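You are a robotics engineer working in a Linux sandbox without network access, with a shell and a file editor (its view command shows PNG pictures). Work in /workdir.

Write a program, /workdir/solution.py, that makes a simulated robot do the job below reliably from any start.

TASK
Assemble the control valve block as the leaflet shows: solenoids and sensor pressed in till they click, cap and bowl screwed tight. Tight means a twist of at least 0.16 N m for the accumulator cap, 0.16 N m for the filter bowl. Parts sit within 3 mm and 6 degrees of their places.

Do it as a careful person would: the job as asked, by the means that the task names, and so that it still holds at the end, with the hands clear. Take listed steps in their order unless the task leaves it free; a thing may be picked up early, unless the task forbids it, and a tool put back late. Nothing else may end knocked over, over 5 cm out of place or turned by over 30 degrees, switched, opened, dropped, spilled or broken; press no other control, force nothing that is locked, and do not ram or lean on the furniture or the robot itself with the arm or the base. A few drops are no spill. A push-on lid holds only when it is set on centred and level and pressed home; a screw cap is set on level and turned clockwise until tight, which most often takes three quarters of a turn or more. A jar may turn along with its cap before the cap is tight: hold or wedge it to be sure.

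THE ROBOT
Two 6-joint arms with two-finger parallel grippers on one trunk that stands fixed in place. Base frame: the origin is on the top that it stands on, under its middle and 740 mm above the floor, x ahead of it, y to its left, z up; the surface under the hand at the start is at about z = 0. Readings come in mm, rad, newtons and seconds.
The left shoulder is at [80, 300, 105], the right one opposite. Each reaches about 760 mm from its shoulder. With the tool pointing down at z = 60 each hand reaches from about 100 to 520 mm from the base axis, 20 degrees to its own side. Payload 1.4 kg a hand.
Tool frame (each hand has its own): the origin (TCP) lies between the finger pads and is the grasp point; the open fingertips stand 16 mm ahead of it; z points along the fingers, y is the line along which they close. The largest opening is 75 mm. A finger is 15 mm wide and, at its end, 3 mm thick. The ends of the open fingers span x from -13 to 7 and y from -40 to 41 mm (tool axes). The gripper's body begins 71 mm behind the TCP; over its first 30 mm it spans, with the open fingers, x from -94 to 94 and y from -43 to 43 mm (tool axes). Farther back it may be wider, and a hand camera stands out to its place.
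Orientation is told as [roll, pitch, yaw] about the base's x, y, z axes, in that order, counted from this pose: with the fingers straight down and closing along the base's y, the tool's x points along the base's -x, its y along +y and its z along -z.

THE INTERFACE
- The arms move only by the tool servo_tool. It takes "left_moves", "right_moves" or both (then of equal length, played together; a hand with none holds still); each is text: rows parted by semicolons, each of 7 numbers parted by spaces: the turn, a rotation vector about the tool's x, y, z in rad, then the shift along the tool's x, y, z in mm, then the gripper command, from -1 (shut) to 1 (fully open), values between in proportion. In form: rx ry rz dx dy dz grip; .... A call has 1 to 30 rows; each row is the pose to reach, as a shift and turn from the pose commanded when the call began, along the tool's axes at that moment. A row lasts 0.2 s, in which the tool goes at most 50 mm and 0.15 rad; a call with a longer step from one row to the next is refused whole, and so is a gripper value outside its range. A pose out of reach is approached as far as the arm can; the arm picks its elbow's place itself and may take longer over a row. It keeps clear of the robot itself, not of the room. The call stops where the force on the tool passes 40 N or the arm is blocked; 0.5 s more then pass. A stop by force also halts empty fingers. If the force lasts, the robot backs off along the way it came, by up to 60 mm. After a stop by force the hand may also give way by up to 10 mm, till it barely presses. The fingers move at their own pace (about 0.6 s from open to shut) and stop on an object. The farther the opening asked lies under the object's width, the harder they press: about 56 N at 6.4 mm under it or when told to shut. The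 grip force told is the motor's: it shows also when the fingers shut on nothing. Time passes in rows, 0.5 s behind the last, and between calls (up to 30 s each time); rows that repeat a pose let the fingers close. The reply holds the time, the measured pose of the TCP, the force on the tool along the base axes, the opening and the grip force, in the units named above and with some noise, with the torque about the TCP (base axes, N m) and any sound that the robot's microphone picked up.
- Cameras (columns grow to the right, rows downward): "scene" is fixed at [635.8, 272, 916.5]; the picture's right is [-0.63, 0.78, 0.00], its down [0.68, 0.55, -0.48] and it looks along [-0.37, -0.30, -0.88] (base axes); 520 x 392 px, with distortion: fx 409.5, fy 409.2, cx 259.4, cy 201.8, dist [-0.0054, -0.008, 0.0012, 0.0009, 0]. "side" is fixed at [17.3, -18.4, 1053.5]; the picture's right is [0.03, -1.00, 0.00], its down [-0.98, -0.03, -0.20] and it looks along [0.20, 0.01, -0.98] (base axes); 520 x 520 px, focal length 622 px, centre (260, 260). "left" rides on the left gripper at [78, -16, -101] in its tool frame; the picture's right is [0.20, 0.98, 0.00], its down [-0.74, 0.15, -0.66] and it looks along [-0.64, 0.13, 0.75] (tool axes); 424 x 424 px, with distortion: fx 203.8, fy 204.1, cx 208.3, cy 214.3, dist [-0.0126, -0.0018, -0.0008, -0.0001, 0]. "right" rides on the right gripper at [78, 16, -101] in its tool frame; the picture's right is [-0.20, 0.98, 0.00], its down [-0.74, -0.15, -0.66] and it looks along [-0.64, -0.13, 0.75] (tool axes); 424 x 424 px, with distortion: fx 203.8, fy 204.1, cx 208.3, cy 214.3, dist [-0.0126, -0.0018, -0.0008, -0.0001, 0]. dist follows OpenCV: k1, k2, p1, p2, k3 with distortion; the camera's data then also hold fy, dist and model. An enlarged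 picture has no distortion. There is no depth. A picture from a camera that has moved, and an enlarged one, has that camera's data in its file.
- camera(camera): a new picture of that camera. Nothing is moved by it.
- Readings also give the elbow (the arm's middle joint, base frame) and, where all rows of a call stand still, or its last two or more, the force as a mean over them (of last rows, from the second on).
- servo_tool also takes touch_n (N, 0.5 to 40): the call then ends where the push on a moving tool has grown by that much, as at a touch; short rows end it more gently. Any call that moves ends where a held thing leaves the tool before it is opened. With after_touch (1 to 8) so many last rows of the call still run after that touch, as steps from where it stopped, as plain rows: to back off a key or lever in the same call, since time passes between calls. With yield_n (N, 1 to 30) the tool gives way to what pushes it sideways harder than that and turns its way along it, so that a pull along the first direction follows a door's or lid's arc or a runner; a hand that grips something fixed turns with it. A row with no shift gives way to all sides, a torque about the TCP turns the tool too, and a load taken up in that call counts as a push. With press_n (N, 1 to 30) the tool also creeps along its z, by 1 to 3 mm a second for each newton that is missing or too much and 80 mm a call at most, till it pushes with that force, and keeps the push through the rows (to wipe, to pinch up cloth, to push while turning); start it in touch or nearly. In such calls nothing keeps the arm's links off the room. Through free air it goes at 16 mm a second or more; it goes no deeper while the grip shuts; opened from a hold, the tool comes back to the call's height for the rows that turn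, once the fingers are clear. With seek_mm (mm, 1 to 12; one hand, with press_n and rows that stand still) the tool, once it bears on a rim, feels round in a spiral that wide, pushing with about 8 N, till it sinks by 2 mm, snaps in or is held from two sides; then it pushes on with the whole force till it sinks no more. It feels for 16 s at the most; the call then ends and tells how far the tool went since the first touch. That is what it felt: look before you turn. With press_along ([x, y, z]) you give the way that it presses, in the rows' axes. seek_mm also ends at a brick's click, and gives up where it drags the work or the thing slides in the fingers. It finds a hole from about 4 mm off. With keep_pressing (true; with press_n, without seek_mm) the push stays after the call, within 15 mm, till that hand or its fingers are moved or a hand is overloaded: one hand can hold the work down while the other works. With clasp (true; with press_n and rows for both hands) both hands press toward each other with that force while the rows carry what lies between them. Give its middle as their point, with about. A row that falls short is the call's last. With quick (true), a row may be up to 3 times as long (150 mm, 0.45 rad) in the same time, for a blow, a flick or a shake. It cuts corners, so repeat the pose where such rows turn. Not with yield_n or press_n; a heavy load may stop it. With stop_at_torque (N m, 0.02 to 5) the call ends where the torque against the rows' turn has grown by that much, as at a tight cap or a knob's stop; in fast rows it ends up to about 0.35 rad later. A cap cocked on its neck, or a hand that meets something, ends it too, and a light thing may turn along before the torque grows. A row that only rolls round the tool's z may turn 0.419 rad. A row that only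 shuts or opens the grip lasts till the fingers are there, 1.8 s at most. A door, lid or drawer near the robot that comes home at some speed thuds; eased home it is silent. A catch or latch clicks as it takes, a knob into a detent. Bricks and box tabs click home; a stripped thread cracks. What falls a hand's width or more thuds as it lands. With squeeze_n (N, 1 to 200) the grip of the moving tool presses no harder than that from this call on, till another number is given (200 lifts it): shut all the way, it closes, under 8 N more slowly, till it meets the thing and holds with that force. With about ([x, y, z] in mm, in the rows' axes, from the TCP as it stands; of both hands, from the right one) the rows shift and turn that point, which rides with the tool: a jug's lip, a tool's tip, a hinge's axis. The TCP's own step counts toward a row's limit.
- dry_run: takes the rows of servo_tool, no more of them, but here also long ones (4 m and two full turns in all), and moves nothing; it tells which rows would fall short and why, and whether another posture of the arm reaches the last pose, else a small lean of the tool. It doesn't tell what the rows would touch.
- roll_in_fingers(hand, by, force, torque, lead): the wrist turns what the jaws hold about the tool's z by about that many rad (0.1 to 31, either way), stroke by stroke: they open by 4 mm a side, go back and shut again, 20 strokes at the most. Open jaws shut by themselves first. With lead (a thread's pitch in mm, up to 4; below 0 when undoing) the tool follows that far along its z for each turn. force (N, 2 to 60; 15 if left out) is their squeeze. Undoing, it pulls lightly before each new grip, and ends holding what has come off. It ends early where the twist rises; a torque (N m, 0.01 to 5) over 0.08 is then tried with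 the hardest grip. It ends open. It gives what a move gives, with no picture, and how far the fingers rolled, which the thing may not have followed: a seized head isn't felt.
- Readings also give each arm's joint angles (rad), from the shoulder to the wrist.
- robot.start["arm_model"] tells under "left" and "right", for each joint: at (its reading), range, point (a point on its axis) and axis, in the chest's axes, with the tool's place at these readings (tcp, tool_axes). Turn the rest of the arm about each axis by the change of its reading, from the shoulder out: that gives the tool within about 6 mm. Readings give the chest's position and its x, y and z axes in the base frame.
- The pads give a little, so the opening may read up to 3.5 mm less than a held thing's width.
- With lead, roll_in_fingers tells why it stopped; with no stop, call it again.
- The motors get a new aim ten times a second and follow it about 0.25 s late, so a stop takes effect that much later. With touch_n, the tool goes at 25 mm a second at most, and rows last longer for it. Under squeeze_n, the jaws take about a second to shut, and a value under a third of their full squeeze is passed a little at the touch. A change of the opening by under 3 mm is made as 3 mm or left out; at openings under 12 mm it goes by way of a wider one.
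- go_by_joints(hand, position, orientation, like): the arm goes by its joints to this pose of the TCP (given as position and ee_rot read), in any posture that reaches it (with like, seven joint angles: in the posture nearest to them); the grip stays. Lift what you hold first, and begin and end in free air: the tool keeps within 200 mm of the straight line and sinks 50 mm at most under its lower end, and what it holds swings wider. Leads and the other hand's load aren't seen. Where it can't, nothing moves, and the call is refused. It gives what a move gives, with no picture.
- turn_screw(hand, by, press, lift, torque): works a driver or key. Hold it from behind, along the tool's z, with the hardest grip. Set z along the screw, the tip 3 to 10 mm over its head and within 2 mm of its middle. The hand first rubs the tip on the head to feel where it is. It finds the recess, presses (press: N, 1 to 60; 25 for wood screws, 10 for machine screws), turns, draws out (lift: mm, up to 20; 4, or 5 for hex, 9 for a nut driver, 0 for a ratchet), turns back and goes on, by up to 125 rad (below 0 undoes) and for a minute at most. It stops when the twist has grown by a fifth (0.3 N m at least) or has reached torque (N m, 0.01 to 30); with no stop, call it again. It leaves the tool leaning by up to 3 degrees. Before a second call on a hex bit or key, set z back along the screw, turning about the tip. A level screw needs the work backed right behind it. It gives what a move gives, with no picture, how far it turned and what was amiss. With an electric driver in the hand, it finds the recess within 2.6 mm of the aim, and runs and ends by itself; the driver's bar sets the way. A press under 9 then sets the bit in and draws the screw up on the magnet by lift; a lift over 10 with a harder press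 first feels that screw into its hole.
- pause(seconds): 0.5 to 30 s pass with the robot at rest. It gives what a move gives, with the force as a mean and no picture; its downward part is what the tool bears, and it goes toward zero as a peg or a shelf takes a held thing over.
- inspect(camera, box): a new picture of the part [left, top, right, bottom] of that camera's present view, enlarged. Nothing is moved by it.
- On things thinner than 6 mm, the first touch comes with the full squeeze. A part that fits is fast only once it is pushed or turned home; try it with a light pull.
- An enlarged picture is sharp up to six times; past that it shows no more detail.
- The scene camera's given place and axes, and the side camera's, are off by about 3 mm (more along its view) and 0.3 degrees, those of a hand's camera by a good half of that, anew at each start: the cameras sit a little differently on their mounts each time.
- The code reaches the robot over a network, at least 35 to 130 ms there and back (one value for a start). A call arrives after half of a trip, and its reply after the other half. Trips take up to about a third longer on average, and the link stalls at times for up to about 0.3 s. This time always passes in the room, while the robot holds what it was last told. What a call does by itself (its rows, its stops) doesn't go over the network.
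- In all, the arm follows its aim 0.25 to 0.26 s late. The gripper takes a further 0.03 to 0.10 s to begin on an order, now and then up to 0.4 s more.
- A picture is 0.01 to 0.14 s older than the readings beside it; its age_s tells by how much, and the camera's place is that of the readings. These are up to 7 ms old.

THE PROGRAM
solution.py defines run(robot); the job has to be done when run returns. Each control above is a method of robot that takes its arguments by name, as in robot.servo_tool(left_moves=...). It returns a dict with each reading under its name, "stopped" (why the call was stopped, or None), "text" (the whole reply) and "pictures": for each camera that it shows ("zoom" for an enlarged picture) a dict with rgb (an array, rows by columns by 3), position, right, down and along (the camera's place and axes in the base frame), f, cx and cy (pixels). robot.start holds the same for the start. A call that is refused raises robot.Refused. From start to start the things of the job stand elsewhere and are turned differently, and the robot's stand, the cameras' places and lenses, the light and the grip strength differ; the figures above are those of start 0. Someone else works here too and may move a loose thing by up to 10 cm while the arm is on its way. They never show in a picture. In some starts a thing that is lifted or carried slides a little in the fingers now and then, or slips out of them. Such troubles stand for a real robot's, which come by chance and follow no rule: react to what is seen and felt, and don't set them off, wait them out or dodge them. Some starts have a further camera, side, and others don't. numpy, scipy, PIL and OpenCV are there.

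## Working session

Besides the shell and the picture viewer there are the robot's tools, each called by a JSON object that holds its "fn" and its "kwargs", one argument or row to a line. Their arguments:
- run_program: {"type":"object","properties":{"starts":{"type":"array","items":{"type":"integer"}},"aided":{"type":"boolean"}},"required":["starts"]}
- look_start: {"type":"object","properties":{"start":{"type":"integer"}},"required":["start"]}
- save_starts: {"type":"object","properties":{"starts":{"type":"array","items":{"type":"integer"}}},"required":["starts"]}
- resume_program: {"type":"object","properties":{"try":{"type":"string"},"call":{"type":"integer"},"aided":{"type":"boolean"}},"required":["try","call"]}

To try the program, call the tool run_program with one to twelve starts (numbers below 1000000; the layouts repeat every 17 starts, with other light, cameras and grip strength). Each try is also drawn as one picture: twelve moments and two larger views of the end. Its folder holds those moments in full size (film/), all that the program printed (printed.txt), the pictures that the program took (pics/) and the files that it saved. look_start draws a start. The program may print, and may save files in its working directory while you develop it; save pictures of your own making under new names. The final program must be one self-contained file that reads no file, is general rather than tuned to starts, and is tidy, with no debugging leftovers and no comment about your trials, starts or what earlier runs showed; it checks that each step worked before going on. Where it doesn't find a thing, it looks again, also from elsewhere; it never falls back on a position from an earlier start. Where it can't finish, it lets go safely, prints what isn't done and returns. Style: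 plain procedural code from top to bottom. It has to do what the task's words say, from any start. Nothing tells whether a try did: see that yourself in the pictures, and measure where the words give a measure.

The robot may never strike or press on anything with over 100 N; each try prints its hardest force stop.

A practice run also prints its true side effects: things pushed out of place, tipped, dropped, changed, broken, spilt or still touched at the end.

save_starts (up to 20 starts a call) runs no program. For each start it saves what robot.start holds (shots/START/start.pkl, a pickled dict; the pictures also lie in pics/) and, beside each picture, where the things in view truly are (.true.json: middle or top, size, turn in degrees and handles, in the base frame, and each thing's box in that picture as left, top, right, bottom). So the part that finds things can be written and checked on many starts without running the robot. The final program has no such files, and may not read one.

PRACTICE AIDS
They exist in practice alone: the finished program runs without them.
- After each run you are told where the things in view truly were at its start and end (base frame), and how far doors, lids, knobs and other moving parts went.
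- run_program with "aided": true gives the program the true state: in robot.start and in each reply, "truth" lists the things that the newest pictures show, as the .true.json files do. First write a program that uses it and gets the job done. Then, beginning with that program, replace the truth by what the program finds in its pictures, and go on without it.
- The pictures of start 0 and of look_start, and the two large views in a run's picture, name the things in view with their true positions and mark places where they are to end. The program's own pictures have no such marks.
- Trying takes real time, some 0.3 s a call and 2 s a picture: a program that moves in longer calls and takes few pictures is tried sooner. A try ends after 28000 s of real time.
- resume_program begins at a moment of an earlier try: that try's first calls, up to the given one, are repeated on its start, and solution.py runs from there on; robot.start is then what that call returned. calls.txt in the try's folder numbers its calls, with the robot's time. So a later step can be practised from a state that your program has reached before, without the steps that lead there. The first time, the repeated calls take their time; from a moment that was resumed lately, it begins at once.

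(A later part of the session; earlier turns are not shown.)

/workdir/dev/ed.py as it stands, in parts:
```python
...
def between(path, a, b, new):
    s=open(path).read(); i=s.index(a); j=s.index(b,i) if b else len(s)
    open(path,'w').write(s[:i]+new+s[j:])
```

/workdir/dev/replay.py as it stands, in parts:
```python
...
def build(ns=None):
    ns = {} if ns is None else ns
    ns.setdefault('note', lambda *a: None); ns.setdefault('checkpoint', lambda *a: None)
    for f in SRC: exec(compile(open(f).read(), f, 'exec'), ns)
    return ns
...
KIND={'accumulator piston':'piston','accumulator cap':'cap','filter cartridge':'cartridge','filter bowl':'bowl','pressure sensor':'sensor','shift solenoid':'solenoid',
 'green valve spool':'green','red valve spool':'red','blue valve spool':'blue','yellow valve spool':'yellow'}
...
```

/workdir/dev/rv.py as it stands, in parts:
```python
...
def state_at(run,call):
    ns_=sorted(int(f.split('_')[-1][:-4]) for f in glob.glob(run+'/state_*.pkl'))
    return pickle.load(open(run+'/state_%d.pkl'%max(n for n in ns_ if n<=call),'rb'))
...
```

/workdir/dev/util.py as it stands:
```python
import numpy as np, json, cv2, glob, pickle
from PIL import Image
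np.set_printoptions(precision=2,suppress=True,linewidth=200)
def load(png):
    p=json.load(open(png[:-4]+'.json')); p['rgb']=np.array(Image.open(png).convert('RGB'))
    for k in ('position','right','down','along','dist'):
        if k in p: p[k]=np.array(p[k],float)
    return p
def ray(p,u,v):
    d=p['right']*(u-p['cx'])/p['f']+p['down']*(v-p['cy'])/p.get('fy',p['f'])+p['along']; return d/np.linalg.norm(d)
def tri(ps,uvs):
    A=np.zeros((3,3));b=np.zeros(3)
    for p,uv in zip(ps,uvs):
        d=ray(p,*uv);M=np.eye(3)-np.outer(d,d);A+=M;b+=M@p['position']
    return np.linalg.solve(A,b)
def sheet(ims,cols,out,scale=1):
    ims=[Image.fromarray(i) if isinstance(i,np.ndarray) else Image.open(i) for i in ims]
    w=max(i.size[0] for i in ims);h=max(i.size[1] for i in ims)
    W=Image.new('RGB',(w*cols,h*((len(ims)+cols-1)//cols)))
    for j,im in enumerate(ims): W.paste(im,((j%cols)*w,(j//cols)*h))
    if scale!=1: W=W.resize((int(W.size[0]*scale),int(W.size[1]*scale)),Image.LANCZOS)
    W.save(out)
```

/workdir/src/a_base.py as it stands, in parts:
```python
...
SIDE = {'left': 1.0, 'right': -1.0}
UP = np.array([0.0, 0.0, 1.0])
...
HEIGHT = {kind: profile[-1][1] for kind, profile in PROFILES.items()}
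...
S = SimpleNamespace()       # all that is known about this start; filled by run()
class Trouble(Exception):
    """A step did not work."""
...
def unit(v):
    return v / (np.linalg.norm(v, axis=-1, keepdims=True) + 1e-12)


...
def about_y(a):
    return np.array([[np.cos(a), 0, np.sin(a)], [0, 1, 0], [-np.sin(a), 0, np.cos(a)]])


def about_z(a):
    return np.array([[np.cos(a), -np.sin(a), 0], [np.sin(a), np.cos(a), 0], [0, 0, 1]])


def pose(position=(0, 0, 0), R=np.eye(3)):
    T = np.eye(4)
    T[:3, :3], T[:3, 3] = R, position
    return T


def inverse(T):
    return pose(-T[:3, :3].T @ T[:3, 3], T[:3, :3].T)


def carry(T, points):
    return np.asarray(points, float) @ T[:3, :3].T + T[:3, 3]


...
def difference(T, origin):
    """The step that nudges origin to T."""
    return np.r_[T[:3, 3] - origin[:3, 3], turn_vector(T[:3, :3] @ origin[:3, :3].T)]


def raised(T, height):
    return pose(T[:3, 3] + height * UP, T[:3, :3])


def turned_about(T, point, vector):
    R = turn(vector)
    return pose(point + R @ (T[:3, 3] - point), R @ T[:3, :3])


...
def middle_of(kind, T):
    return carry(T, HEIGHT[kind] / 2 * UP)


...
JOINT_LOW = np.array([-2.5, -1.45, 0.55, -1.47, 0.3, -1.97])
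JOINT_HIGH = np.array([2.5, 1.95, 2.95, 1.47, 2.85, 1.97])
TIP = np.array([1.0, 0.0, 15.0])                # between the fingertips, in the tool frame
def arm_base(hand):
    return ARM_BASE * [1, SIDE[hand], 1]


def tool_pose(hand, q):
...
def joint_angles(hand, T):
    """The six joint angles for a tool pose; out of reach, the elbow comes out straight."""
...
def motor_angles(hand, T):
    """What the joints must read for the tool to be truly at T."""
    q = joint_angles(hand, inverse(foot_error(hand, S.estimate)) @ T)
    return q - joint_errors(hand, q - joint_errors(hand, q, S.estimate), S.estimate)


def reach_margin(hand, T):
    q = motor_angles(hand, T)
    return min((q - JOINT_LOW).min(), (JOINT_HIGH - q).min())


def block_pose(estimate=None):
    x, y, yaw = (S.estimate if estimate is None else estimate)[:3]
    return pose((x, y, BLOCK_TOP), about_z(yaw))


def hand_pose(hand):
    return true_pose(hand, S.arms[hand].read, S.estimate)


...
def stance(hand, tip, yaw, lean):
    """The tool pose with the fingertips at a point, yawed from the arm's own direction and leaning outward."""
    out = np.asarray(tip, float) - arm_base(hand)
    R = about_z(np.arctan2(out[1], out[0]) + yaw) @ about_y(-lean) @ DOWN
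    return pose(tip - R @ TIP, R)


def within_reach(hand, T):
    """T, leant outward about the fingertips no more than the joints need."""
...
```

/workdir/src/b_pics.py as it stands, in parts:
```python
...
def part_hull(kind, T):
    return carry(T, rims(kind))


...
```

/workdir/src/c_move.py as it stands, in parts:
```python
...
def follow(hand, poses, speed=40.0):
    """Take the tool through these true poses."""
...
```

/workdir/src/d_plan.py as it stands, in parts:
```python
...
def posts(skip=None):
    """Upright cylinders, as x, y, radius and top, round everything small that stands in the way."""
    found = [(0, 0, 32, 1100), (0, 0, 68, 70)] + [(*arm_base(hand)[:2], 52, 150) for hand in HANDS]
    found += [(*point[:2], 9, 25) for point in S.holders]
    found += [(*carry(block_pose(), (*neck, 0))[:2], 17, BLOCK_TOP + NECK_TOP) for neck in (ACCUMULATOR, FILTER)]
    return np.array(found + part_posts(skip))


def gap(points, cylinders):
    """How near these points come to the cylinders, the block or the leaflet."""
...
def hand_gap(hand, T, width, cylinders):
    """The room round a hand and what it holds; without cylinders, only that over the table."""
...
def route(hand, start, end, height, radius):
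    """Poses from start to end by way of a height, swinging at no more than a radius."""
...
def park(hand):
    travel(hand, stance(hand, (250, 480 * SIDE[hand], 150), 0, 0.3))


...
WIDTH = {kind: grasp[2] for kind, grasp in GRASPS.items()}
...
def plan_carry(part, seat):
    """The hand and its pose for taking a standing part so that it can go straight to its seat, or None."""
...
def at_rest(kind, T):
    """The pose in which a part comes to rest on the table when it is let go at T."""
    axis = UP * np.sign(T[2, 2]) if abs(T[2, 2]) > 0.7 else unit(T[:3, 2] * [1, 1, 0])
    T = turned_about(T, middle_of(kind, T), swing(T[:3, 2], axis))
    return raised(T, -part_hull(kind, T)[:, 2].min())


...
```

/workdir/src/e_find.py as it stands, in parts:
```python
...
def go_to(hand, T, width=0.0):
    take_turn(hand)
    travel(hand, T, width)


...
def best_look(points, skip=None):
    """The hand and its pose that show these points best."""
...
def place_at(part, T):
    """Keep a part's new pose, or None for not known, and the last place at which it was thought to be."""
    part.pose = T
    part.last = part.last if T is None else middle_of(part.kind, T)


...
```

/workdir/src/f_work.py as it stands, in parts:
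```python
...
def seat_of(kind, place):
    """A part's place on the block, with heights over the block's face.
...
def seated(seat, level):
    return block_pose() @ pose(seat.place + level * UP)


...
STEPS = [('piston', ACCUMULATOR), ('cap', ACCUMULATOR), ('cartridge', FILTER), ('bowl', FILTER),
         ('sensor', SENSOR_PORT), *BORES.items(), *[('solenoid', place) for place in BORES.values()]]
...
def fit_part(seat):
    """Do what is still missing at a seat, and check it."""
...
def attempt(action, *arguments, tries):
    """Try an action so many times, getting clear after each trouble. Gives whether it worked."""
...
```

```bash
cd /workdir; ls runs/019_start23 | head -60; grep -n "=====\|TROUBLE" runs/019_start23/notes.txt; cat dev/replay.py; cat dev/t14.py
```

```text
calls.txt
film
film.png
log.pkl
notes.txt
pics
printed.txt
solution.py
state_0.pkl
state_109.pkl
state_267.pkl
state_302.pkl
state_470.pkl
state_475.pkl
state_477.pkl
state_482.pkl
state_484.pkl
state_489.pkl
state_491.pkl
state_496.pkl
state_498.pkl
state_503.pkl
state_505.pkl
state_510.pkl
state_512.pkl
state_57.pkl
state_64.pkl
state_66.pkl
18:61 ===== piston right [ 0.33  0.14  2.04  0.59  1.57 -0.  ] []
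22:64 TROUBLE the piston is not where it was
28:79 ===== piston right [ 0.33  0.14  2.04  0.59  1.57 -0.  ] []
57:113 ===== cap left [ 1.31 -0.14  2.34  0.89  1.2  -1.45] []
178:270 ===== cartridge right [0.91 0.64 1.33 0.82 1.68 0.3 ] []
208:306 ===== bowl left [0.38 0.02 2.15 0.59 1.58 0.  ] []
337:474 ===== sensor right [ 0.24 -0.49  2.56  1.16  1.52  0.52] []
338:475 TROUBLE there is no clear way for the right hand
341:481 ===== sensor right [ 0.24 -0.48  2.56  1.15  1.52  0.53] []
342:482 TROUBLE there is no clear way for the right hand
345:488 ===== sensor right [ 0.25 -0.48  2.56  1.15  1.52  0.53] []
346:489 TROUBLE there is no clear way for the right hand
349:495 ===== sensor right [ 0.25 -0.48  2.56  1.15  1.52  0.53] []
350:496 TROUBLE there is no clear way for the right hand
353:502 ===== sensor right [ 0.25 -0.48  2.56  1.16  1.53  0.53] []
354:503 TROUBLE there is no clear way for the right hand
357:509 ===== sensor right [ 0.25 -0.48  2.56  1.16  1.53  0.53] []
358:510 TROUBLE there is no clear way for the right hand
import sys, os, time
from util import *
SRC=sorted(glob.glob('/workdir/src/[a-y]_*.py'))
def build(ns=None):
    ns = {} if ns is None else ns
    ns.setdefault('note', lambda *a: None); ns.setdefault('checkpoint', lambda *a: None)
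    for f in SRC: exec(compile(open(f).read(), f, 'exec'), ns)
    return ns
def events(run):
    """yields (n,name,kw,reply with pictures)"""
    log=pickle.load(open(run+'/log.pkl','rb'))
    fs=sorted(glob.glob(run+'/pics/*.png'), key=lambda f:(int(os.path.basename(f).split('_')[0]),f))
    first={os.path.basename(f)[4:-4]:f for f in fs if os.path.basename(f).startswith('000')}
    rest=[f for f in fs if not os.path.basename(f).startswith('000')]
    k=0
    for n,name,kw,r,dt in log:
        r=dict(r); r['pictures']={}
        for c,p in r['cams'].items():
            p=dict(p)
            if name=='start': f=first.get(c)
            else: f=rest[k]; k+=1
            if f is None: continue
            p['rgb']=np.array(Image.open(f).convert('RGB')); p['file']=f
            r['pictures'][c]=p
        yield n,name,kw,r
class Dummy:
    def __init__(s,start): s.start=start
def survey_views(ns,run):
    S=ns['S']; views=[]
    for n,name,kw,r in events(run):
        if name=='start':
            ns['begin'](Dummy(r)); truth=r.get('truth')
            views+=[S.arms[h].view for h in ('left','right')]
            for v,h in zip(views,('left','right')): v.file=r['pictures'][h]['file']
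        elif name in('camera','inspect'):
            h=kw['camera']
            if h in S.arms:
                p=list(r['pictures'].values())[0]
                v=ns['make_view'](h,p); v.file=p['file']; v.truth=r.get('truth'); views.append(v)
        elif 'left_position' in r: ns['take_readings'](r)
    return views,truth
def draw(ns,v,pts,col=(255,0,255),im=None,scale=2):
    if im is None: im=cv2.resize(np.clip(v.rgb,0,255).astype(np.uint8),None,fx=scale,fy=scale,interpolation=cv2.INTER_CUBIC)
    for u in (ns['project'](v,pts)+.5)*scale-.5:
        if np.all(np.abs(u)<5000): cv2.circle(im,(int(u[0]*16),int(u[1]*16)),12,col,-1,cv2.LINE_AA,4)
    return im
KIND={'accumulator piston':'piston','accumulator cap':'cap','filter cartridge':'cartridge','filter bowl':'bowl','pressure sensor':'sensor','shift solenoid':'solenoid',
 'green valve spool':'green','red valve spool':'red','blue valve spool':'blue','yellow valve spool':'yellow'}
def true_parts(ns,truth):
    out=[]
    for t in truth:
        if t['name'] in KIND:
            k=KIND[t['name']]; c=np.array(t['centre'],float)
            out.append((k,np.r_[c[:2],4. if k in('red','yellow') else 0.]))
    return out
def calibrate(ns,views):
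    S=ns['S']; res=[ns['search_rings'](v,np.arange(200,380,5.),np.arange(-220,320,5.),np.arange(-.1,.11,.1)) for v in views]
    order=np.argsort([-r[1] for r in res]); S.estimate[:2]=res[order[0]][0][:2,3]
    for i in order: views[i].sighted=ns['sight_block'](views[i]) is not None
    for v in views:
        v.pose=ns['camera_pose'](v,S.estimate)
"""planner on the true layouts, in the order of the job"""
from replay import *
ns=build(globals())
d=pickle.load(open('../runs/016_start0/state_%s.pkl'%sorted(int(f.split('_')[-1][:-4]) for f in glob.glob('../runs/016_start0/state_*.pkl'))[0],'rb')); vars(S).update(d)
def layout(s):
    seen={}
    for f in glob.glob('../shots/%d/pics/*.true.json'%s):
        for t in json.load(open(f))['things']: seen[(t['name'],tuple(t.get('centre',t.get('top',[]))))]=t
    return list(seen.values())
SHIFT={}
def setup(s):
    th=layout(s); S.parts=[]; S.holders=np.zeros((0,3))
    for t in th:
        if t['name'] in KIND:
            k=KIND[t['name']]; c=np.array(t['centre'],float)
            S.parts.append(SimpleNamespace(kind=k,pose=pose(c-HEIGHT[k]/2*UP),last=c,mistaken=[],seen=False,fitted=False,tilt=t['tilt']))
        if t['name']=='leaflet':
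            yaw=np.radians(t['yaw']+90); S.leaflet=pose(np.r_[t['centre'][:2],0]-about_z(yaw)@[96.5,0,0],about_z(yaw))
    y=[p for p in S.parts if p.kind=='yellow']
    return th
if __name__=='__main__':
  for s in range(17):
    th=setup(s); y=[p for p in S.parts if p.kind=='yellow'][0].pose[:2,3]
    S.estimate[:3]=y[0]+49,y[1]-285,0
    print(s,end=' '); t0=time.time()
    for kind,place in STEPS:
        seat=seat_of(kind,place)
        part=min(loose_parts(kind),key=lambda p:np.linalg.norm(p.last-seated(seat,0)[:3,3])); seat.part=part
        if part.tilt: part.pose=turned_about(part.pose,middle_of(kind,part.pose),np.array([0,-.23,0]))
        look=best_look(part_hull(kind,part.pose),part); v=look and share_in_view(*look,part_hull(kind,part.pose),part)
        r=plan_carry(part,seat); n=0
        if not r:
            for n in (0,1):
                r=plan_shift(part,seat,n)
                if r: break
        v2=r and share_in_view(r[0],r[1],part_hull(kind,part.pose),part)
        if not r or n or not look or v<.95 or v2<.7: print('[',kind,part.last[:2],'look',look and look[0][0],'%.2f'%(v or 0),'plan',r and r[0][0],n,'%.2f'%(v2 or 0),']',end=' ')
        part.pose=seated(seat,seat.home); part.fitted=True
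        if kind in SCREWED:
            h,l,a,b=plan_strokes(seat,carry(seated(seat,0),(GRASPS[kind][0]+1)*UP))
            if a-b<3: print('strokes',kind,h,l,round(a,1),round(b,1),end=' ')
    print('%.0fs'%(time.time()-t0),flush=True)
```

```bash
cd /workdir/dev; cat > t18.py <<'E'
from rv import *
ns=build(globals())
run='../runs/019_start23'
vars(S).update(state_at(run,477))
np.set_printoptions(precision=2,suppress=True,linewidth=200)
part=[p for p in S.parts if p.kind=='sensor'][0]
print(part.pose, S.estimate[:3])
seat=seat_of(*STEPS[4]); seat.part=part
hand,pick=plan_carry(part,seat)
print(hand,joint_angles(hand,pick),reach_margin(hand,pick))
above = part_hull('sensor', part.pose)[:, 2].max() - carry(pick, TIP)[2]
height = max(above + 25, 70 - carry(pick, TIP)[2])
goal=within_reach(hand, raised(pick, height)); print(height, carry(goal,TIP), joint_angles(hand,goal))
look=best_look(part_hull(part.kind, part.pose), part); print(look[0],carry(look[1],TIP))
start=look[1] if look[0]==hand else hand_pose(hand)
cyl=posts()
for w in (0,32): print([hand_gap(hand,T,w,cyl) for T in (start,goal)])
for height, radius in [(h, r) for r in (700, 400) for h in (105, 125, 150, 175)] + [(200, 330)]:
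    poses=route(hand,start,goal,height,radius)
    print(height,radius, None if poses is None else np.array([hand_gap(hand,T,32,cyl) for T in poses]))
for h in range(0,160,10):
    T=raised(pick,h); print(h,motor_angles(hand,T),reach_margin(hand,T), within_reach(hand,T) is not None)
E
python3 t18.py
```

```text
[[   1.     -0.      0.    128.71]
 [   0.      1.      0.   -250.88]
 [  -0.     -0.      1.      0.28]
 [   0.      0.      0.      1.  ]] [261.69 -99.92   0.  ]
right [ 0.24 -0.49  2.56  1.16  1.52  0.52] 0.2582135737084885
46.717532315428805 [ 128.71 -250.85   70.  ] [ 0.24 -0.53  2.39  1.36  1.52  0.52]
left [ 167.77 -198.54  135.  ]
[np.float64(30.0), np.float64(5.689384222948441)]
[np.float64(30.0), np.float64(5.689384222948441)]
105 700 None
125 700 None
150 700 None
175 700 None
105 400 None
125 400 None
150 400 None
175 400 None
200 330 None
0 [ 0.21 -0.39  2.51  1.21  1.53  0.46] 0.2582135737084885 True
10 [ 0.21 -0.4   2.48  1.26  1.53  0.46] 0.2111648836269413 True
20 [ 0.21 -0.41  2.44  1.3   1.53  0.45] 0.1656046163174727 True
30 [ 0.21 -0.42  2.41  1.35  1.53  0.45] 0.1213946594256956 True
40 [ 0.21 -0.43  2.37  1.39  1.53  0.45] 0.07840272615933985 True
50 [ 0.21 -0.43  2.33  1.43  1.53  0.45] 0.03650285617783733 True
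60 [ 0.21 -0.43  2.29  1.47  1.53  0.45] -0.004424523105815759 True
70 [ 0.21 -0.43  2.25  1.51  1.53  0.45] -0.04449284793837682 True
80 [ 0.21 -0.43  2.21  1.55  1.53  0.45] -0.08380989044381515 False
90 [ 0.21 -0.43  2.17  1.59  1.53  0.45] -0.12247838778790454 False
100 [ 0.2  -0.43  2.13  1.63  1.53  0.45] -0.16059678675860534 False
110 [ 0.2  -0.42  2.09  1.67  1.53  0.45] -0.1982600801635228 False
120 [ 0.2  -0.42  2.04  1.71  1.53  0.45] -0.2355607263218007 False
130 [ 0.2  -0.41  2.    1.74  1.53  0.45] -0.27258965605147556 False
140 [ 0.2  -0.4   1.95  1.78  1.53  0.44] -0.30943738424459677 False
150 [ 0.2  -0.39  1.91  1.82  1.53  0.44] -0.34619525683353314 False
```

View /workdir/runs/019_start23/film.png

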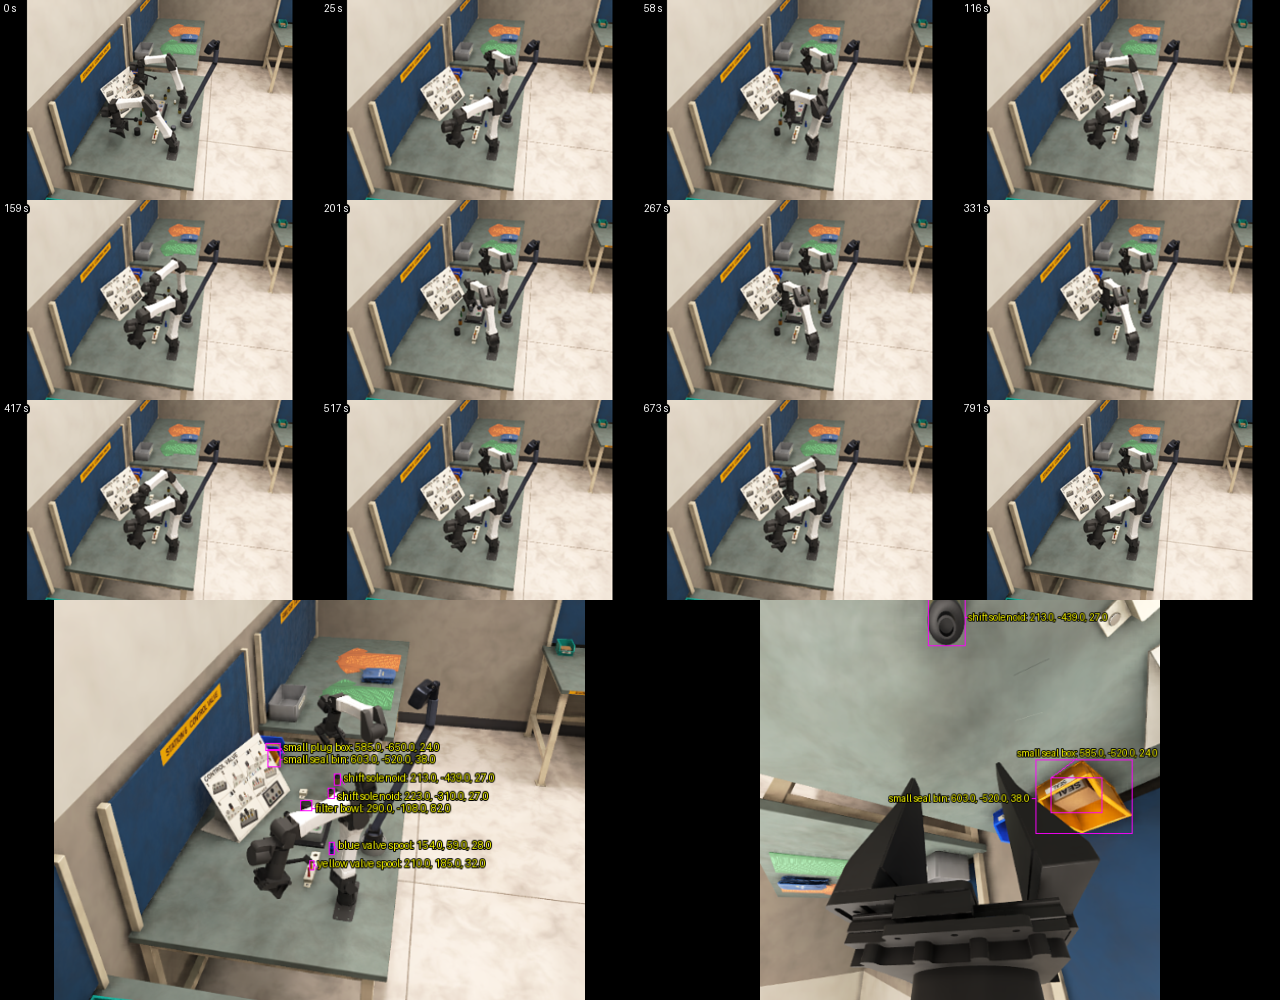

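```bash
cd /workdir/dev; cat ed.py; python3 - <<'E'
import json,glob
seen={}
for f in glob.glob('../shots/6/pics/*.true.json'):
    for t in json.load(open(f))['things']: seen[(t['name'],tuple(t.get('centre',t.get('top',[]))))]=t
for k,t in seen.items(): print({a:b for a,b in t.items() if a not in('box',)})
E
ls ../shots; cat ../runs/019_start23/printed.txt | tail -30
```

```text
def sub(path, old, new, count=1):
    s=open(path).read()
    assert s.count(old)>=1, (path, old)
    open(path,'w').write(s.replace(old,new) if count==0 else s.replace(old,new,count))
def between(path, a, b, new):
    s=open(path).read(); i=s.index(a); j=s.index(b,i) if b else len(s)
    open(path,'w').write(s[:i]+new+s[j:])
{'name': 'green valve spool', 'centre': [373.0, -29.0, 28.0], 'size': [14.0, 14.0, 56.0], 'yaw': 106.0, 'tilt': 0, 'foot_top_z': [0.0, 56.0]}
{'name': 'red valve spool', 'centre': [210.0, 225.0, 32.0], 'size': [10.0, 10.0, 56.0], 'yaw': -90.0, 'tilt': 0, 'foot_top_z': [4.0, 60.0]}
{'name': 'blue valve spool', 'centre': [154.0, 59.0, 28.0], 'size': [16.0, 16.0, 56.0], 'yaw': 123.0, 'tilt': 0, 'foot_top_z': [0.0, 56.0]}
{'name': 'yellow valve spool', 'centre': [210.0, 185.0, 32.0], 'size': [12.0, 12.0, 56.0], 'yaw': -90.0, 'tilt': 0, 'foot_top_z': [4.0, 60.0]}
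{'name': 'accumulator piston', 'centre': [382.0, -189.0, 17.0], 'size': [24.0, 24.0, 34.0], 'yaw': -16.0, 'tilt': 0, 'foot_top_z': [0.0, 34.0]}
{'name': 'filter cartridge', 'centre': [356.0, 70.0, 23.0], 'size': [28.0, 28.0, 45.0], 'yaw': 48.0, 'tilt': 0, 'foot_top_z': [0.0, 45.0]}
{'name': 'shift solenoid', 'centre': [213.0, -439.0, 27.0], 'size': [28.0, 28.0, 53.0], 'yaw': 33.0, 'tilt': 0, 'foot_top_z': [0.0, 53.0]}
{'name': 'shift solenoid', 'centre': [372.0, -107.0, 27.0], 'size': [28.0, 28.0, 53.0], 'yaw': 106.0, 'tilt': 0, 'foot_top_z': [0.0, 53.0]}
{'name': 'shift solenoid', 'centre': [70.0, -131.0, 27.0], 'size': [28.0, 28.0, 53.0], 'yaw': 172.0, 'tilt': 0, 'foot_top_z': [0.0, 53.0]}
{'name': 'shift solenoid', 'centre': [223.0, -310.0, 27.0], 'size': [28.0, 28.0, 53.0], 'yaw': -68.0, 'tilt': 0, 'foot_top_z': [0.0, 53.0]}
{'name': 'accumulator cap', 'centre': [92.0, 79.0, 14.0], 'size': [39.0, 39.0, 28.0], 'yaw': -29.0, 'tilt': 0, 'foot_top_z': [0.0, 28.0]}
{'name': 'filter bowl', 'centre': [350.0, 185.0, 26.0], 'size': [45.0, 45.0, 52.0], 'yaw': -160.0, 'tilt': 0, 'foot_top_z': [0.0, 52.0]}
{'name': 'pressure sensor', 'centre': [127.0, -250.0, 22.0], 'size': [21.0, 21.0, 44.0], 'yaw': 3.0, 'tilt': 0, 'foot_top_z': [0.0, 44.0]}
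{'name': 'leaflet', 'centre': [563.0, -163.0, 133.0], 'size': [420.0, 193.0, 265.0], 'yaw': -105.0, 'tilt': 0, 'foot_top_z': [0.0, 265.0]}
{'name': 'small seal box', 'centre': [585.0, -520.0, 24.0], 'size': [70.0, 70.0, 40.0], 'yaw': -92.0, 'tilt': 0, 'foot_top_z': [4.0, 44.0]}
{'name': 'small seal bin', 'centre': [603.0, -520.0, 38.0], 'size': [97.0, 161.0, 75.0], 'yaw': -91.0, 'tilt': 0, 'foot_top_z': [0.0, 75.0]}
0
1
10
1000
11
12
13
14
15
16
17
18
19
2
20
21
22
23
24
25
26
27
28
29
3
30
31
32
33
4
5
5001
6
7
8
9
90002
Trouble: the piston is not where it was
Trouble: there is no clear way for the right hand
Trouble: there is no clear way for the right hand
Trouble: there is no clear way for the right hand
Trouble: there is no clear way for the right hand
Trouble: there is no clear way for the right hand
Trouble: there is no clear way for the right hand
Not done: sensor, green, red, blue, yellow, solenoid, solenoid, solenoid, solenoid
```

```bash
cd /workdir/dev; python3 - <<'E'
import json,glob,pickle,numpy as np,collections
names=collections.defaultdict(list)
for s in range(17):
    seen={}
    for f in glob.glob('../shots/%d/pics/*.true.json'%s):
        for t in json.load(open(f))['things']: seen[(t['name'],tuple(t.get('centre',t.get('top',[]))))]=t
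    for (n,c),t in seen.items(): names[n].append((s,c))
for n,v in names.items():
    if not any(k in n for k in('spool','solenoid','accum','filter','sensor')): print(n,len(v),[(s,tuple(int(a) for a in c)) for s,c in v if c[0]<600 and abs(c[1])<700][:17])
for r in sorted(glob.glob('../runs/01[69]*')):
    fs=sorted(glob.glob(r+'/state_*.pkl'),key=lambda f:int(f.split('_')[-1][:-4]))
    d=pickle.load(open(fs[-1],'rb')); h=d['holders']-np.r_[d['estimate'][:2],0]
    import cv2
    cells=sorted({(int(round(x/40)*40),int(round(y/40)*40)) for x,y,_ in h})
    print(r,d['estimate'][:2].round(),len(h),cells)
E
```

```text
leaflet 12 [(0, (595, -125, 133)), (6, (563, -163, 133)), (8, (594, 0, 133))]
small seal box 15 [(6, (585, -520, 24))]
small seal bin 16 []
small plug box 6 []
small plug bin 2 []
../runs/016_start0 [309. -45.] 121 [(-280, 40), (-40, 200), (-40, 240), (-40, 280), (-40, 320), (-40, 360), (80, -240), (80, -200), (120, -240), (120, -200)]
../runs/016_start3 [312. 149.] 113 [(-40, 200), (-40, 240), (-40, 280), (-40, 320), (-40, 360), (80, -240), (120, -240), (120, -200)]
../runs/016_start5 [303.  50.] 100 [(-40, 240), (-40, 280), (-40, 320), (-40, 360), (80, -240), (80, -200), (120, -240), (120, -200)]
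../runs/016_start8 [314. -49.] 111 [(-40, 200), (-40, 240), (-40, 280), (-40, 320), (-40, 360), (80, -240), (80, -200), (120, -240), (120, -200)]
../runs/019_start18 [304. -52.] 103 [(-40, 160), (-40, 200), (-40, 240), (-40, 280), (-40, 320), (-40, 360), (80, -240), (80, -200), (120, -240), (120, -200)]
../runs/019_start21 [306. -49.] 101 [(-40, 160), (-40, 200), (-40, 240), (-40, 280), (-40, 320), (-40, 360), (80, -240), (80, -200), (120, -240), (120, -200)]
../runs/019_start23 [ 262. -100.] 149 [(-40, 200), (-40, 240), (-40, 280), (-40, 320), (-40, 360), (80, -240), (80, -200), (120, -240), (120, -200)]
../runs/019_start28 [307. 251.] 132 [(-160, 160), (-40, 200), (-40, 240), (-40, 280), (-40, 320), (-40, 360), (80, -240), (80, -200), (120, -240), (120, -200)]
```

```bash
cd /workdir; PYTHONPATH=dev python3 - <<'E'
from ed import *
between('src/a_base.py','def within_reach','' ,'''def within_reach(hand, T):
    """T, leant outward about the fingertips and drawn away from the arm's base no more than the joints need."""
    tip = carry(T, TIP)
    out = (tip - arm_base(hand)) * [1, 1, 0]
    away = 2 * max(0.0, 170 - np.linalg.norm(out)) * unit(out)
    for lean in np.arange(0, 1.0, 0.02):
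        leant = pose(lean * away) @ turned_about(T, tip, lean * np.cross(unit(out), UP))
        if reach_margin(hand, leant) >= 0:
            return leant
    return None
''')
E
cat > dev/t19.py <<'E'
"""kinematic dry run of the whole job: t19.py first last move_chance drop_chance seed"""
from replay import *
import copy, builtins
ns=build(globals())
np.set_printoptions(precision=2,suppress=True,linewidth=200)
BASE=pickle.load(open('../runs/019_start18/state_%d.pkl'%sorted(int(f.split('_')[-1][:-4]) for f in glob.glob('../runs/019_start18/state_*.pkl'))[1],'rb'))
def layout(s):
    seen={}
    for f in glob.glob('../shots/%d/pics/*.true.json'%s):
        for t in json.load(open(f))['things']: seen[(t['name'],tuple(t.get('centre',t.get('top',[]))))]=t
    return list(seen.values())
W=SimpleNamespace()
class Rob:
    class Refused(Exception): pass
def setup(s):
    vars(S).clear(); vars(S).update(copy.deepcopy(BASE)); S.robot=Rob; S.parts=[]
    rel=S.holders-np.r_[S.estimate[:2],0]
    for t in layout(s):
        if t['name'] in KIND:
            k=KIND[t['name']]; c=np.array(t['centre'],float); T=pose(c-HEIGHT[k]/2*UP)
            if t['tilt']: T=turned_about(T,c,np.array([0,-.23,0]))
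            S.parts.append(SimpleNamespace(kind=k,pose=T,last=c,fitted=False,true=T))
        if t['name']=='leaflet':
            yaw=np.radians(t['yaw']+90); S.leaflet=pose(np.r_[t['centre'][:2],0]-about_z(yaw)@[96.5,0,0],about_z(yaw))
    y=[p for p in S.parts if p.kind=='yellow'][0].pose[:2,3]
    S.estimate[:3]=y[0]+49,y[1]-285,0; S.holders=rel+np.r_[S.estimate[:2],0]
    for h,a in S.arms.items():
        a.read=a.aim=tool_pose(h,motor_angles(h,stance(h,(250,480*SIDE[h],150),0,.3))); a.torque=np.zeros(3); a.force=np.zeros(3); a.grip=a.width=0.
    W.rows=0; W.strokes=0; W.said=[]; W.dropping=None
def free_place(part,centre,reach,lying):
    for _ in range(300):
        d=rng.uniform(-1,1,2)
        if np.hypot(*d)>1: continue
        c=np.r_[centre[:2]+d*reach,0]
        T=at_rest(part.kind,pose(c,about_z(rng.uniform(0,7))@about_y(np.pi/2))) if lying else pose(c)
        if gap(part_hull(part.kind,T)+UP,posts(skip=part))>2 and c[0]>20: return T
    return None
def send(hand,aims,pushing=False):
    arm=S.arms[hand]; W.rows+=len(aims); prev=arm.aim
    for a in aims:
        d=difference(a,prev); prev=a
        if np.linalg.norm(d[:3])>50 or np.linalg.norm(d[3:])>.15: W.said.append('LONG ROW')
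        q=joint_angles(hand,a)
        if min((q-JOINT_LOW).min(),(JOINT_HIGH-q).min())<-.045: W.said.append('LIMIT %s %s'%(hand,q))
    arm.read=arm.aim=aims[-1]
    if arm.held is not None:
        arm.held.true=hand_pose(hand)@arm.hold
        if W.dropping and arm.held.true[2,3]>45:
            part,arm.held=arm.held,None; W.dropping=None; part.last=carry(hand_pose(hand),TIP); arm.width=0
            part.true=free_place(part,part.last,130,True); W.said.append('drop %s %s'%(part.kind,middle_of(part.kind,part.true)[:2]))
            raise Trouble('slip')
    else:
        tip=carry(hand_pose(hand),TIP); arm.width=arm.grip
        if arm.grip==0:
            for p in S.parts:
                l=carry(inverse(p.true),tip)
                if np.hypot(*l[:2])<9 and 0<l[2]<HEIGHT[p.kind]-1: arm.width=WIDTH[p.kind]
    return dict(stopped=None,text='')
def snap(*a): return None
def sight_block(*a): return None
def check_hold(*a): pass
def regard(*a): return block_pose()
def push_down(*a): return True
def examine(hand,part,reach):
    for p in S.parts:
        if p.kind==part.kind and np.linalg.norm(middle_of(p.kind,p.true)-middle_of(p.kind,part.pose))<reach+3: return None,p.true
    return None,None
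def notice_moves(hand,view,target):
    for p in S.parts:
        if not p.fitted and p.true[2,2]>.9 and np.abs(p.true[:2,3]-target.last[:2]).max()<100 and (p is not target or p.pose is None): place_at(p,p.true)
def take_looks(looks):
    for l in looks: go_to(*l)
    return looks
def likely_poses(views,kind,xs,ys,tried):
    for p in S.parts:
        m=middle_of(kind,p.true)
        if p.kind==kind and p.pose is None and xs[0]<m[0]<xs[-1] and ys[0]<m[1]<ys[-1]: yield p.true
def seated_level(hand,seat):
    if np.linalg.norm(seat.part.true[:2,3]-seated(seat,0)[:2,3])>3 or seat.part.true[2,3]<10: return None
    seat.part.pose=seat.part.true=seated(seat,seat.home); seat.part.fitted=True; return seat.home
_stroke=stroke
def stroke(*a):
    _stroke(*a); W.strokes+=1; return 1.0*(W.strokes%2==0)
_let_go=let_go
def let_go(hand,T,*a):
    S.arms[hand].held.true=T; part=S.arms[hand].held; _let_go(hand,T,*a); part.true=T
def print(*a): W.said.append(' '.join(map(str,a)))
def note(*a):
    if a[0]=='=====' and a[-1]: W.said.append('shift %s %d'%(a[1],a[-1][0]))
if __name__=='__main__':
  a,b,pm,pd,seed=int(sys.argv[1]),int(sys.argv[2]),float(sys.argv[3]),float(sys.argv[4]),int(sys.argv[5])
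  for s in range(a,b):
    rng=np.random.default_rng(seed*100+s); setup(s); t0=time.time(); left=0
    for kind,place in STEPS:
        seat=seat_of(kind,place)
        part=min([p for p in S.parts if p.kind==kind and not p.fitted],key=lambda p:np.linalg.norm(p.last-seated(seat,0)[:3,3]))
        if rng.random()<pm:
            T=free_place(part,part.true[:3,3],100,False); part.true=part.true if T is None else T
        W.dropping=rng.random()<pd; n=len(W.said); where=middle_of(kind,part.true)[:2]
        if not attempt(fit_part,seat,tries=3):
            W.said.append('FAILED %s at %s'%(kind,middle_of(kind,seat.part.true))); left+=1
            pickle.dump((dict(vars(S),robot=None),seat),open('/tmp/fail_%d_%d_%s.pkl'%(seed,s,kind),'wb'))
            for arm in S.arms.values(): arm.held=None
            seat.part.pose=seat.part.true=seated(seat,seat.home); seat.part.fitted=True
    said=[x for i,x in enumerate(W.said) if x not in W.said[max(0,i-1):i] and x!='Trouble: slip']
    builtins.print(s,'left',left,'rows',W.rows,'%.0fs'%(time.time()-t0),' | '.join(said)[:900],flush=True)
E
cd dev; (python3 t19.py 0 9 0 0 0 > /tmp/a.txt 2>&1 & python3 t19.py 9 17 0 0 0 > /tmp/b.txt 2>&1; wait); cat /tmp/a.txt /tmp/b.txt
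```

```text
0 left 0 rows 2005 3s 
1 left 0 rows 1913 3s 
2 left 0 rows 1900 3s 
3 left 0 rows 1988 3s 
4 left 0 rows 1991 3s 
5 left 0 rows 1867 3s 
6 left 0 rows 2092 4s 
7 left 0 rows 1909 3s 
8 left 0 rows 1992 3s 
9 left 0 rows 1923 3s 
10 left 1 rows 1945 5s Trouble: there is no clear way for the left hand | FAILED cartridge at [87. 26. 23.]
11 left 0 rows 1947 3s 
12 left 0 rows 2045 3s 
13 left 0 rows 1978 3s 
14 left 0 rows 1944 4s 
15 left 0 rows 1891 3s 
16 left 0 rows 1959 3s 
```

```bash
cd /workdir/dev; cat > t20.py <<'E'
"""debug a failure of t19: t20.py file"""
import t19,sys,pickle,traceback,numpy as np
from t19 import *
d,seat=pickle.load(open(sys.argv[1],'rb')); vars(S).update(d); S.robot=Rob; W.rows=0; W.said=[]; W.dropping=None; W.strokes=0
t19.rng=np.random.default_rng(0)
_travel=t19.travel
def travel(hand,goal,width=None):
    try: _travel(hand,goal,width)
    except Trouble:
        arm=S.arms[hand]; start=hand_pose(hand); cyl=posts(); w=max(arm.width,width or 0)
        builtins.print(hand,'held',arm.held and arm.held.kind,'from',carry(start,TIP),joint_angles(hand,start),'to',carry(goal,TIP),joint_angles(hand,goal),[hand_gap(hand,T,w,cyl) for T in (start,goal)])
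        for height, radius in [(h, r) for r in (700, 400) for h in (105, 175)] + [(200, 330)]:
            poses=route(hand,start,goal,height,radius)
            builtins.print(height,radius, None if poses is None else np.array([hand_gap(hand,T,w,cyl) for T in poses]).round().astype(int))
        raise
t19.travel=travel
try: t19.fit_part(seat)
except Trouble: traceback.print_exc(limit=-4)
builtins.print(W.said)
E
python3 t20.py /tmp/fail_0_10_cartridge.pkl; (python3 t19.py 0 17 1 0 1 > /tmp/a.txt 2>&1 & python3 t19.py 0 17 1 0 2 > /tmp/b.txt 2>&1; wait); cat /tmp/a.txt /tmp/b.txt
```

```text
left held None from [100.81  53.1  135.  ] [ 1.4  -0.2   1.9   1.14  1.55 -0.07] to [87.  26.  70.5] [ 1.22  0.01  2.    1.15  0.95 -1.61] [np.float64(26.066882218528562), np.float64(17.935347135222216)]
105 700 [26 26 20 14  9  5  3  3  6 10 16 19 23 24 27 27 24 19 18]
175 700 [26 26 26 26 26 19 12  7  2  0  2  6 13 17 22 25 28 29 29 29 29 28 28 28 28 24 19 18]
105 400 [26 26 20 14  9  5  3  3  6 10 16 19 23 24 27 27 24 19 18]
175 400 [26 26 26 26 26 19 12  7  2  0  2  6 13 17 22 25 28 29 29 29 29 28 28 28 28 24 19 18]
200 330 [26 26 26 26 26 26 26 18 11  5 -1 -4  1  9 14 20 24 27 30 30 30 30 30 30 30 30 29 28 28 24 19 18]
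[]
0 left 0 rows 1999 3s 
1 left 0 rows 2019 4s 
2 left 0 rows 1993 3s 
3 left 0 rows 1922 3s 
4 left 0 rows 1972 2s 
5 left 0 rows 1879 2s 
6 left 0 rows 2123 4s 
7 left 0 rows 1961 4s 
8 left 0 rows 1963 3s 
9 left 0 rows 1908 3s 
10 left 0 rows 2073 3s 
11 left 0 rows 1989 2s 
12 left 0 rows 2045 3s 
13 left 0 rows 2152 4s shift bowl 0
14 left 0 rows 1987 3s 
15 left 0 rows 1909 2s 
16 left 0 rows 1950 3s 
0 left 0 rows 1979 3s 
1 left 0 rows 2038 4s 
2 left 0 rows 1931 3s 
3 left 0 rows 2111 4s shift cartridge 0
4 left 0 rows 1956 3s 
5 left 0 rows 1880 3s 
6 left 0 rows 2114 4s 
7 left 0 rows 2016 3s 
8 left 0 rows 2011 3s 
9 left 0 rows 1888 2s 
10 left 0 rows 2098 3s 
11 left 2 rows 1878 6s Trouble: the piston cannot be reached | FAILED piston at [ 91.52 358.94  17.  ] | Trouble: the blue cannot be reached | FAILED blue at [126.06 280.92  28.  ]
12 left 0 rows 2001 3s 
13 left 0 rows 2165 4s shift bowl 0
14 left 0 rows 1985 3s 
15 left 0 rows 1912 3s 
16 left 0 rows 1979 3s Traceback (most recent call last):
  File "/workdir/src/f_work.py", line 35, in take
    go_to(hand, within_reach(hand, raised(pick, height)), WIDTH[kind] + OPENING)
    ~~~~~^^^^^^^^^^^^^^^^^^^^^^^^^^^^^^^^^^^^^^^^^^^^^^^^^^^^^^^^^^^^^^^^^^^^^^^
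  File "/workdir/src/e_find.py", line 15, in go_to
    travel(hand, T, width)
    ~~~~~~^^^^^^^^^^^^^^^^
  File "/workdir/dev/t20.py", line 8, in travel
    try: _travel(hand,goal,width)
         ~~~~~~~^^^^^^^^^^^^^^^^^
  File "/workdir/src/d_plan.py", line 92, in travel
    raise Trouble('there is no clear way for the %s hand' % hand)
t19.Trouble: there is no clear way for the left hand
```

```bash
cd /workdir; PYTHONPATH=dev python3 - <<'E'
from ed import *
between('src/d_plan.py','def travel(','def park(','''def clear_route(hand, start, end, widths):
    """The lowest route that keeps well clear at these openings, or else the clearest; None if none will do."""
    cylinders, best, most = posts(), None, -np.inf
    needed = min([14] + [hand_gap(hand, T, w, cylinders) - 3 for T in (start, end) for w in widths])
    for radius, height in [*product((700, 400), (105, 125, 150, 175)), (330, 200)]:
        poses = route(hand, start, end, height, radius)
        if poses is not None:
            room = min(hand_gap(hand, T, w, cylinders) for T in poses for w in widths)
            if room > most:
                best, most = poses, room
            if room >= needed:
                break
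    return best if most >= min(needed, 6) else None


def detours(hand, start, end):
    """Poses to go round by: either end swung aside, and one straight ahead of the arm."""
    swung = [turned_about(raised(T, max(0.0, 140 - carry(T, TIP)[2])), arm_base(hand), angle * UP)
             for angle in (0.4, -0.4, 0.8, -0.8) for T in (end, start)]
    poses = [within_reach(hand, T) for T in swung + [stance(hand, arm_base(hand) + [220, 0, 50], 0, 0.3)]]
    return [T for T in poses if T is not None and hand_gap(hand, T, 75, posts()) > 14]


def travel(hand, goal, width=None):
    """Go to a pose in free air, and change the opening on the way."""
    if goal is None:
        raise Trouble('the %s hand does not reach that far' % hand)
    arm, start = S.arms[hand], hand_pose(hand)
    widths = {arm.width, arm.width if width is None else width}
    poses = clear_route(hand, start, goal, widths)
    for via in [] if poses else detours(hand, start, goal):
        out, back = clear_route(hand, start, via, widths), clear_route(hand, via, goal, widths)
        if out and back:
            poses = out + back
            break
    if poses is None:
        raise Trouble('there is no clear way for the %s hand' % hand)
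    arm.grip = arm.grip if width is None else width
    if follow(hand, poses)['stopped']:
        raise Trouble('the %s hand was stopped on its way' % hand)


''')
E
cd dev; (for sd in 0; do python3 t19.py 0 17 0 0 $sd; done > /tmp/a0.txt 2>&1;  for sd in 1 3 5 7; do python3 t19.py 0 17 1 0 $sd; done > /tmp/a.txt 2>&1 & for sd in 2 4 6 8 9; do python3 t19.py 0 17 1 0 $sd; done > /tmp/b.txt 2>&1; wait); grep -v "s $" /tmp/a0.txt /tmp/a.txt /tmp/b.txt; wc -l /tmp/a.txt /tmp/b.txt
```

```text
/tmp/a.txt:13 left 0 rows 2152 4s shift bowl 0
/tmp/a.txt:6 left 1 rows 2140 6s Trouble: the sensor cannot be reached | FAILED sensor at [ 126.11 -285.47   22.  ]
/tmp/a.txt:13 left 1 rows 1957 5s Trouble: the blue cannot be reached | FAILED blue at [ 51.8  231.76  28.  ]
/tmp/b.txt:3 left 0 rows 2111 4s shift cartridge 0
/tmp/b.txt:11 left 2 rows 1878 7s Trouble: the piston cannot be reached | FAILED piston at [ 91.52 358.94  17.  ] | Trouble: the blue cannot be reached | FAILED blue at [126.06 280.92  28.  ]
/tmp/b.txt:13 left 0 rows 2165 4s shift bowl 0
/tmp/b.txt:3 left 1 rows 1913 5s Trouble: the green cannot be reached | FAILED green at [114.58 266.37  28.  ]
/tmp/b.txt:12 left 0 rows 2207 4s shift piston 0
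/tmp/b.txt:9 left 1 rows 1883 5s Trouble: the green cannot be reached | FAILED green at [104.   242.65  28.  ]
/tmp/b.txt:12 left 0 rows 2196 4s shift piston 0
/tmp/b.txt:15 left 0 rows 2075 3s shift solenoid 0
  68 /tmp/a.txt
  85 /tmp/b.txt
 153 total
```

```bash
cd /workdir/dev; (timeout 550 python3 t19.py 0 9 0 1 11 > /tmp/a.txt 2>&1 & timeout 550 python3 t19.py 9 17 0 1 11 > /tmp/b.txt 2>&1; wait); cat /tmp/a.txt /tmp/b.txt | cut -c1-60; ls /tmp/fail_11_* ; cat /tmp/a.txt /tmp/b.txt | tr '|' '\n' | grep -v "drop\|shift" | sort | uniq -c
```

```text
0 left 2 rows 5673 18s drop piston [463.31   6.07] | shift p
1 left 0 rows 6805 21s drop piston [363.89 111.77] | shift p
2 left 0 rows 6621 19s drop piston [406.16  75.09] | shift p
3 left 2 rows 6200 19s drop piston [406.84 246.14] | Trouble
4 left 1 rows 6644 19s drop piston [418.31  35.33] | shift p
5 left 1 rows 7029 22s drop piston [419.81 140.  ] | Trouble
6 left 0 rows 6993 20s drop piston [400.41 -73.22] | shift p
7 left 1 rows 6521 18s drop piston [408.74 115.15] | shift p
8 left 1 rows 6599 19s drop piston [327.51 109.7 ] | shift p
9 left 1 rows 6554 18s drop piston [409.65 186.26] | Trouble
10 left 1 rows 6392 18s drop piston [212.56 -51.53] | shift 
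11 left 0 rows 6627 20s drop piston [468.57 314.91] | shift 
12 left 0 rows 6503 18s drop piston [420.61 -47.25] | shift 
13 left 1 rows 6460 19s drop piston [426.64  71.58] | shift 
14 left 3 rows 5695 20s drop piston [343.5  134.75] | shift 
15 left 1 rows 6765 18s drop piston [406.88 242.46] | shift 
16 left 0 rows 6633 18s drop piston [462.08 279.1 ] | shift 
/tmp/fail_11_0_blue.pkl
/tmp/fail_11_0_bowl.pkl
/tmp/fail_11_10_red.pkl
/tmp/fail_11_13_red.pkl
/tmp/fail_11_14_red.pkl
/tmp/fail_11_14_sensor.pkl
/tmp/fail_11_14_solenoid.pkl
/tmp/fail_11_15_blue.pkl
/tmp/fail_11_3_piston.pkl
/tmp/fail_11_3_solenoid.pkl
/tmp/fail_11_4_sensor.pkl
/tmp/fail_11_5_piston.pkl
/tmp/fail_11_7_cartridge.pkl
/tmp/fail_11_8_yellow.pkl
/tmp/fail_11_9_piston.pkl
      1  FAILED blue at [195.19  61.6    8.  ] 
      1  FAILED blue at [411.82 -74.32   8.  ] 
      1  FAILED bowl at [ 441.36 -104.35   22.5 ] 
      1  FAILED cartridge at [417.64 -13.62  14.  ] 
      1  FAILED piston at [406.84 246.14  12.  ] 
      1  FAILED piston at [409.65 186.26  12.  ] 
      1  FAILED piston at [419.81 140.    12.  ] 
      1  FAILED red at [ 425.75 -126.27    5.  ] 
      1  FAILED red at [221.3  -99.44   5.  ] 
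      1  FAILED red at [418.65 -50.19   5.  ] 
      1  FAILED sensor at [419.6  -78.75  10.5 ] 
      1  FAILED sensor at [456.51 -93.08  10.5 ] 
      1  FAILED solenoid at [170.97 290.71  14.  ] 
      1  FAILED solenoid at [404.98  -6.18  14.  ] 
      1  FAILED yellow at [ 270.5 -263.2    6. ] 
      2  Trouble: the blue cannot be reached 
      1  Trouble: the bowl cannot be reached 
      1  Trouble: the cartridge cannot be reached 
      3  Trouble: the piston cannot be reached 
      3  Trouble: the red cannot be reached 
      2  Trouble: the sensor cannot be reached 
      2  Trouble: the solenoid cannot be reached 
      1  Trouble: the yellow cannot be reached 
```

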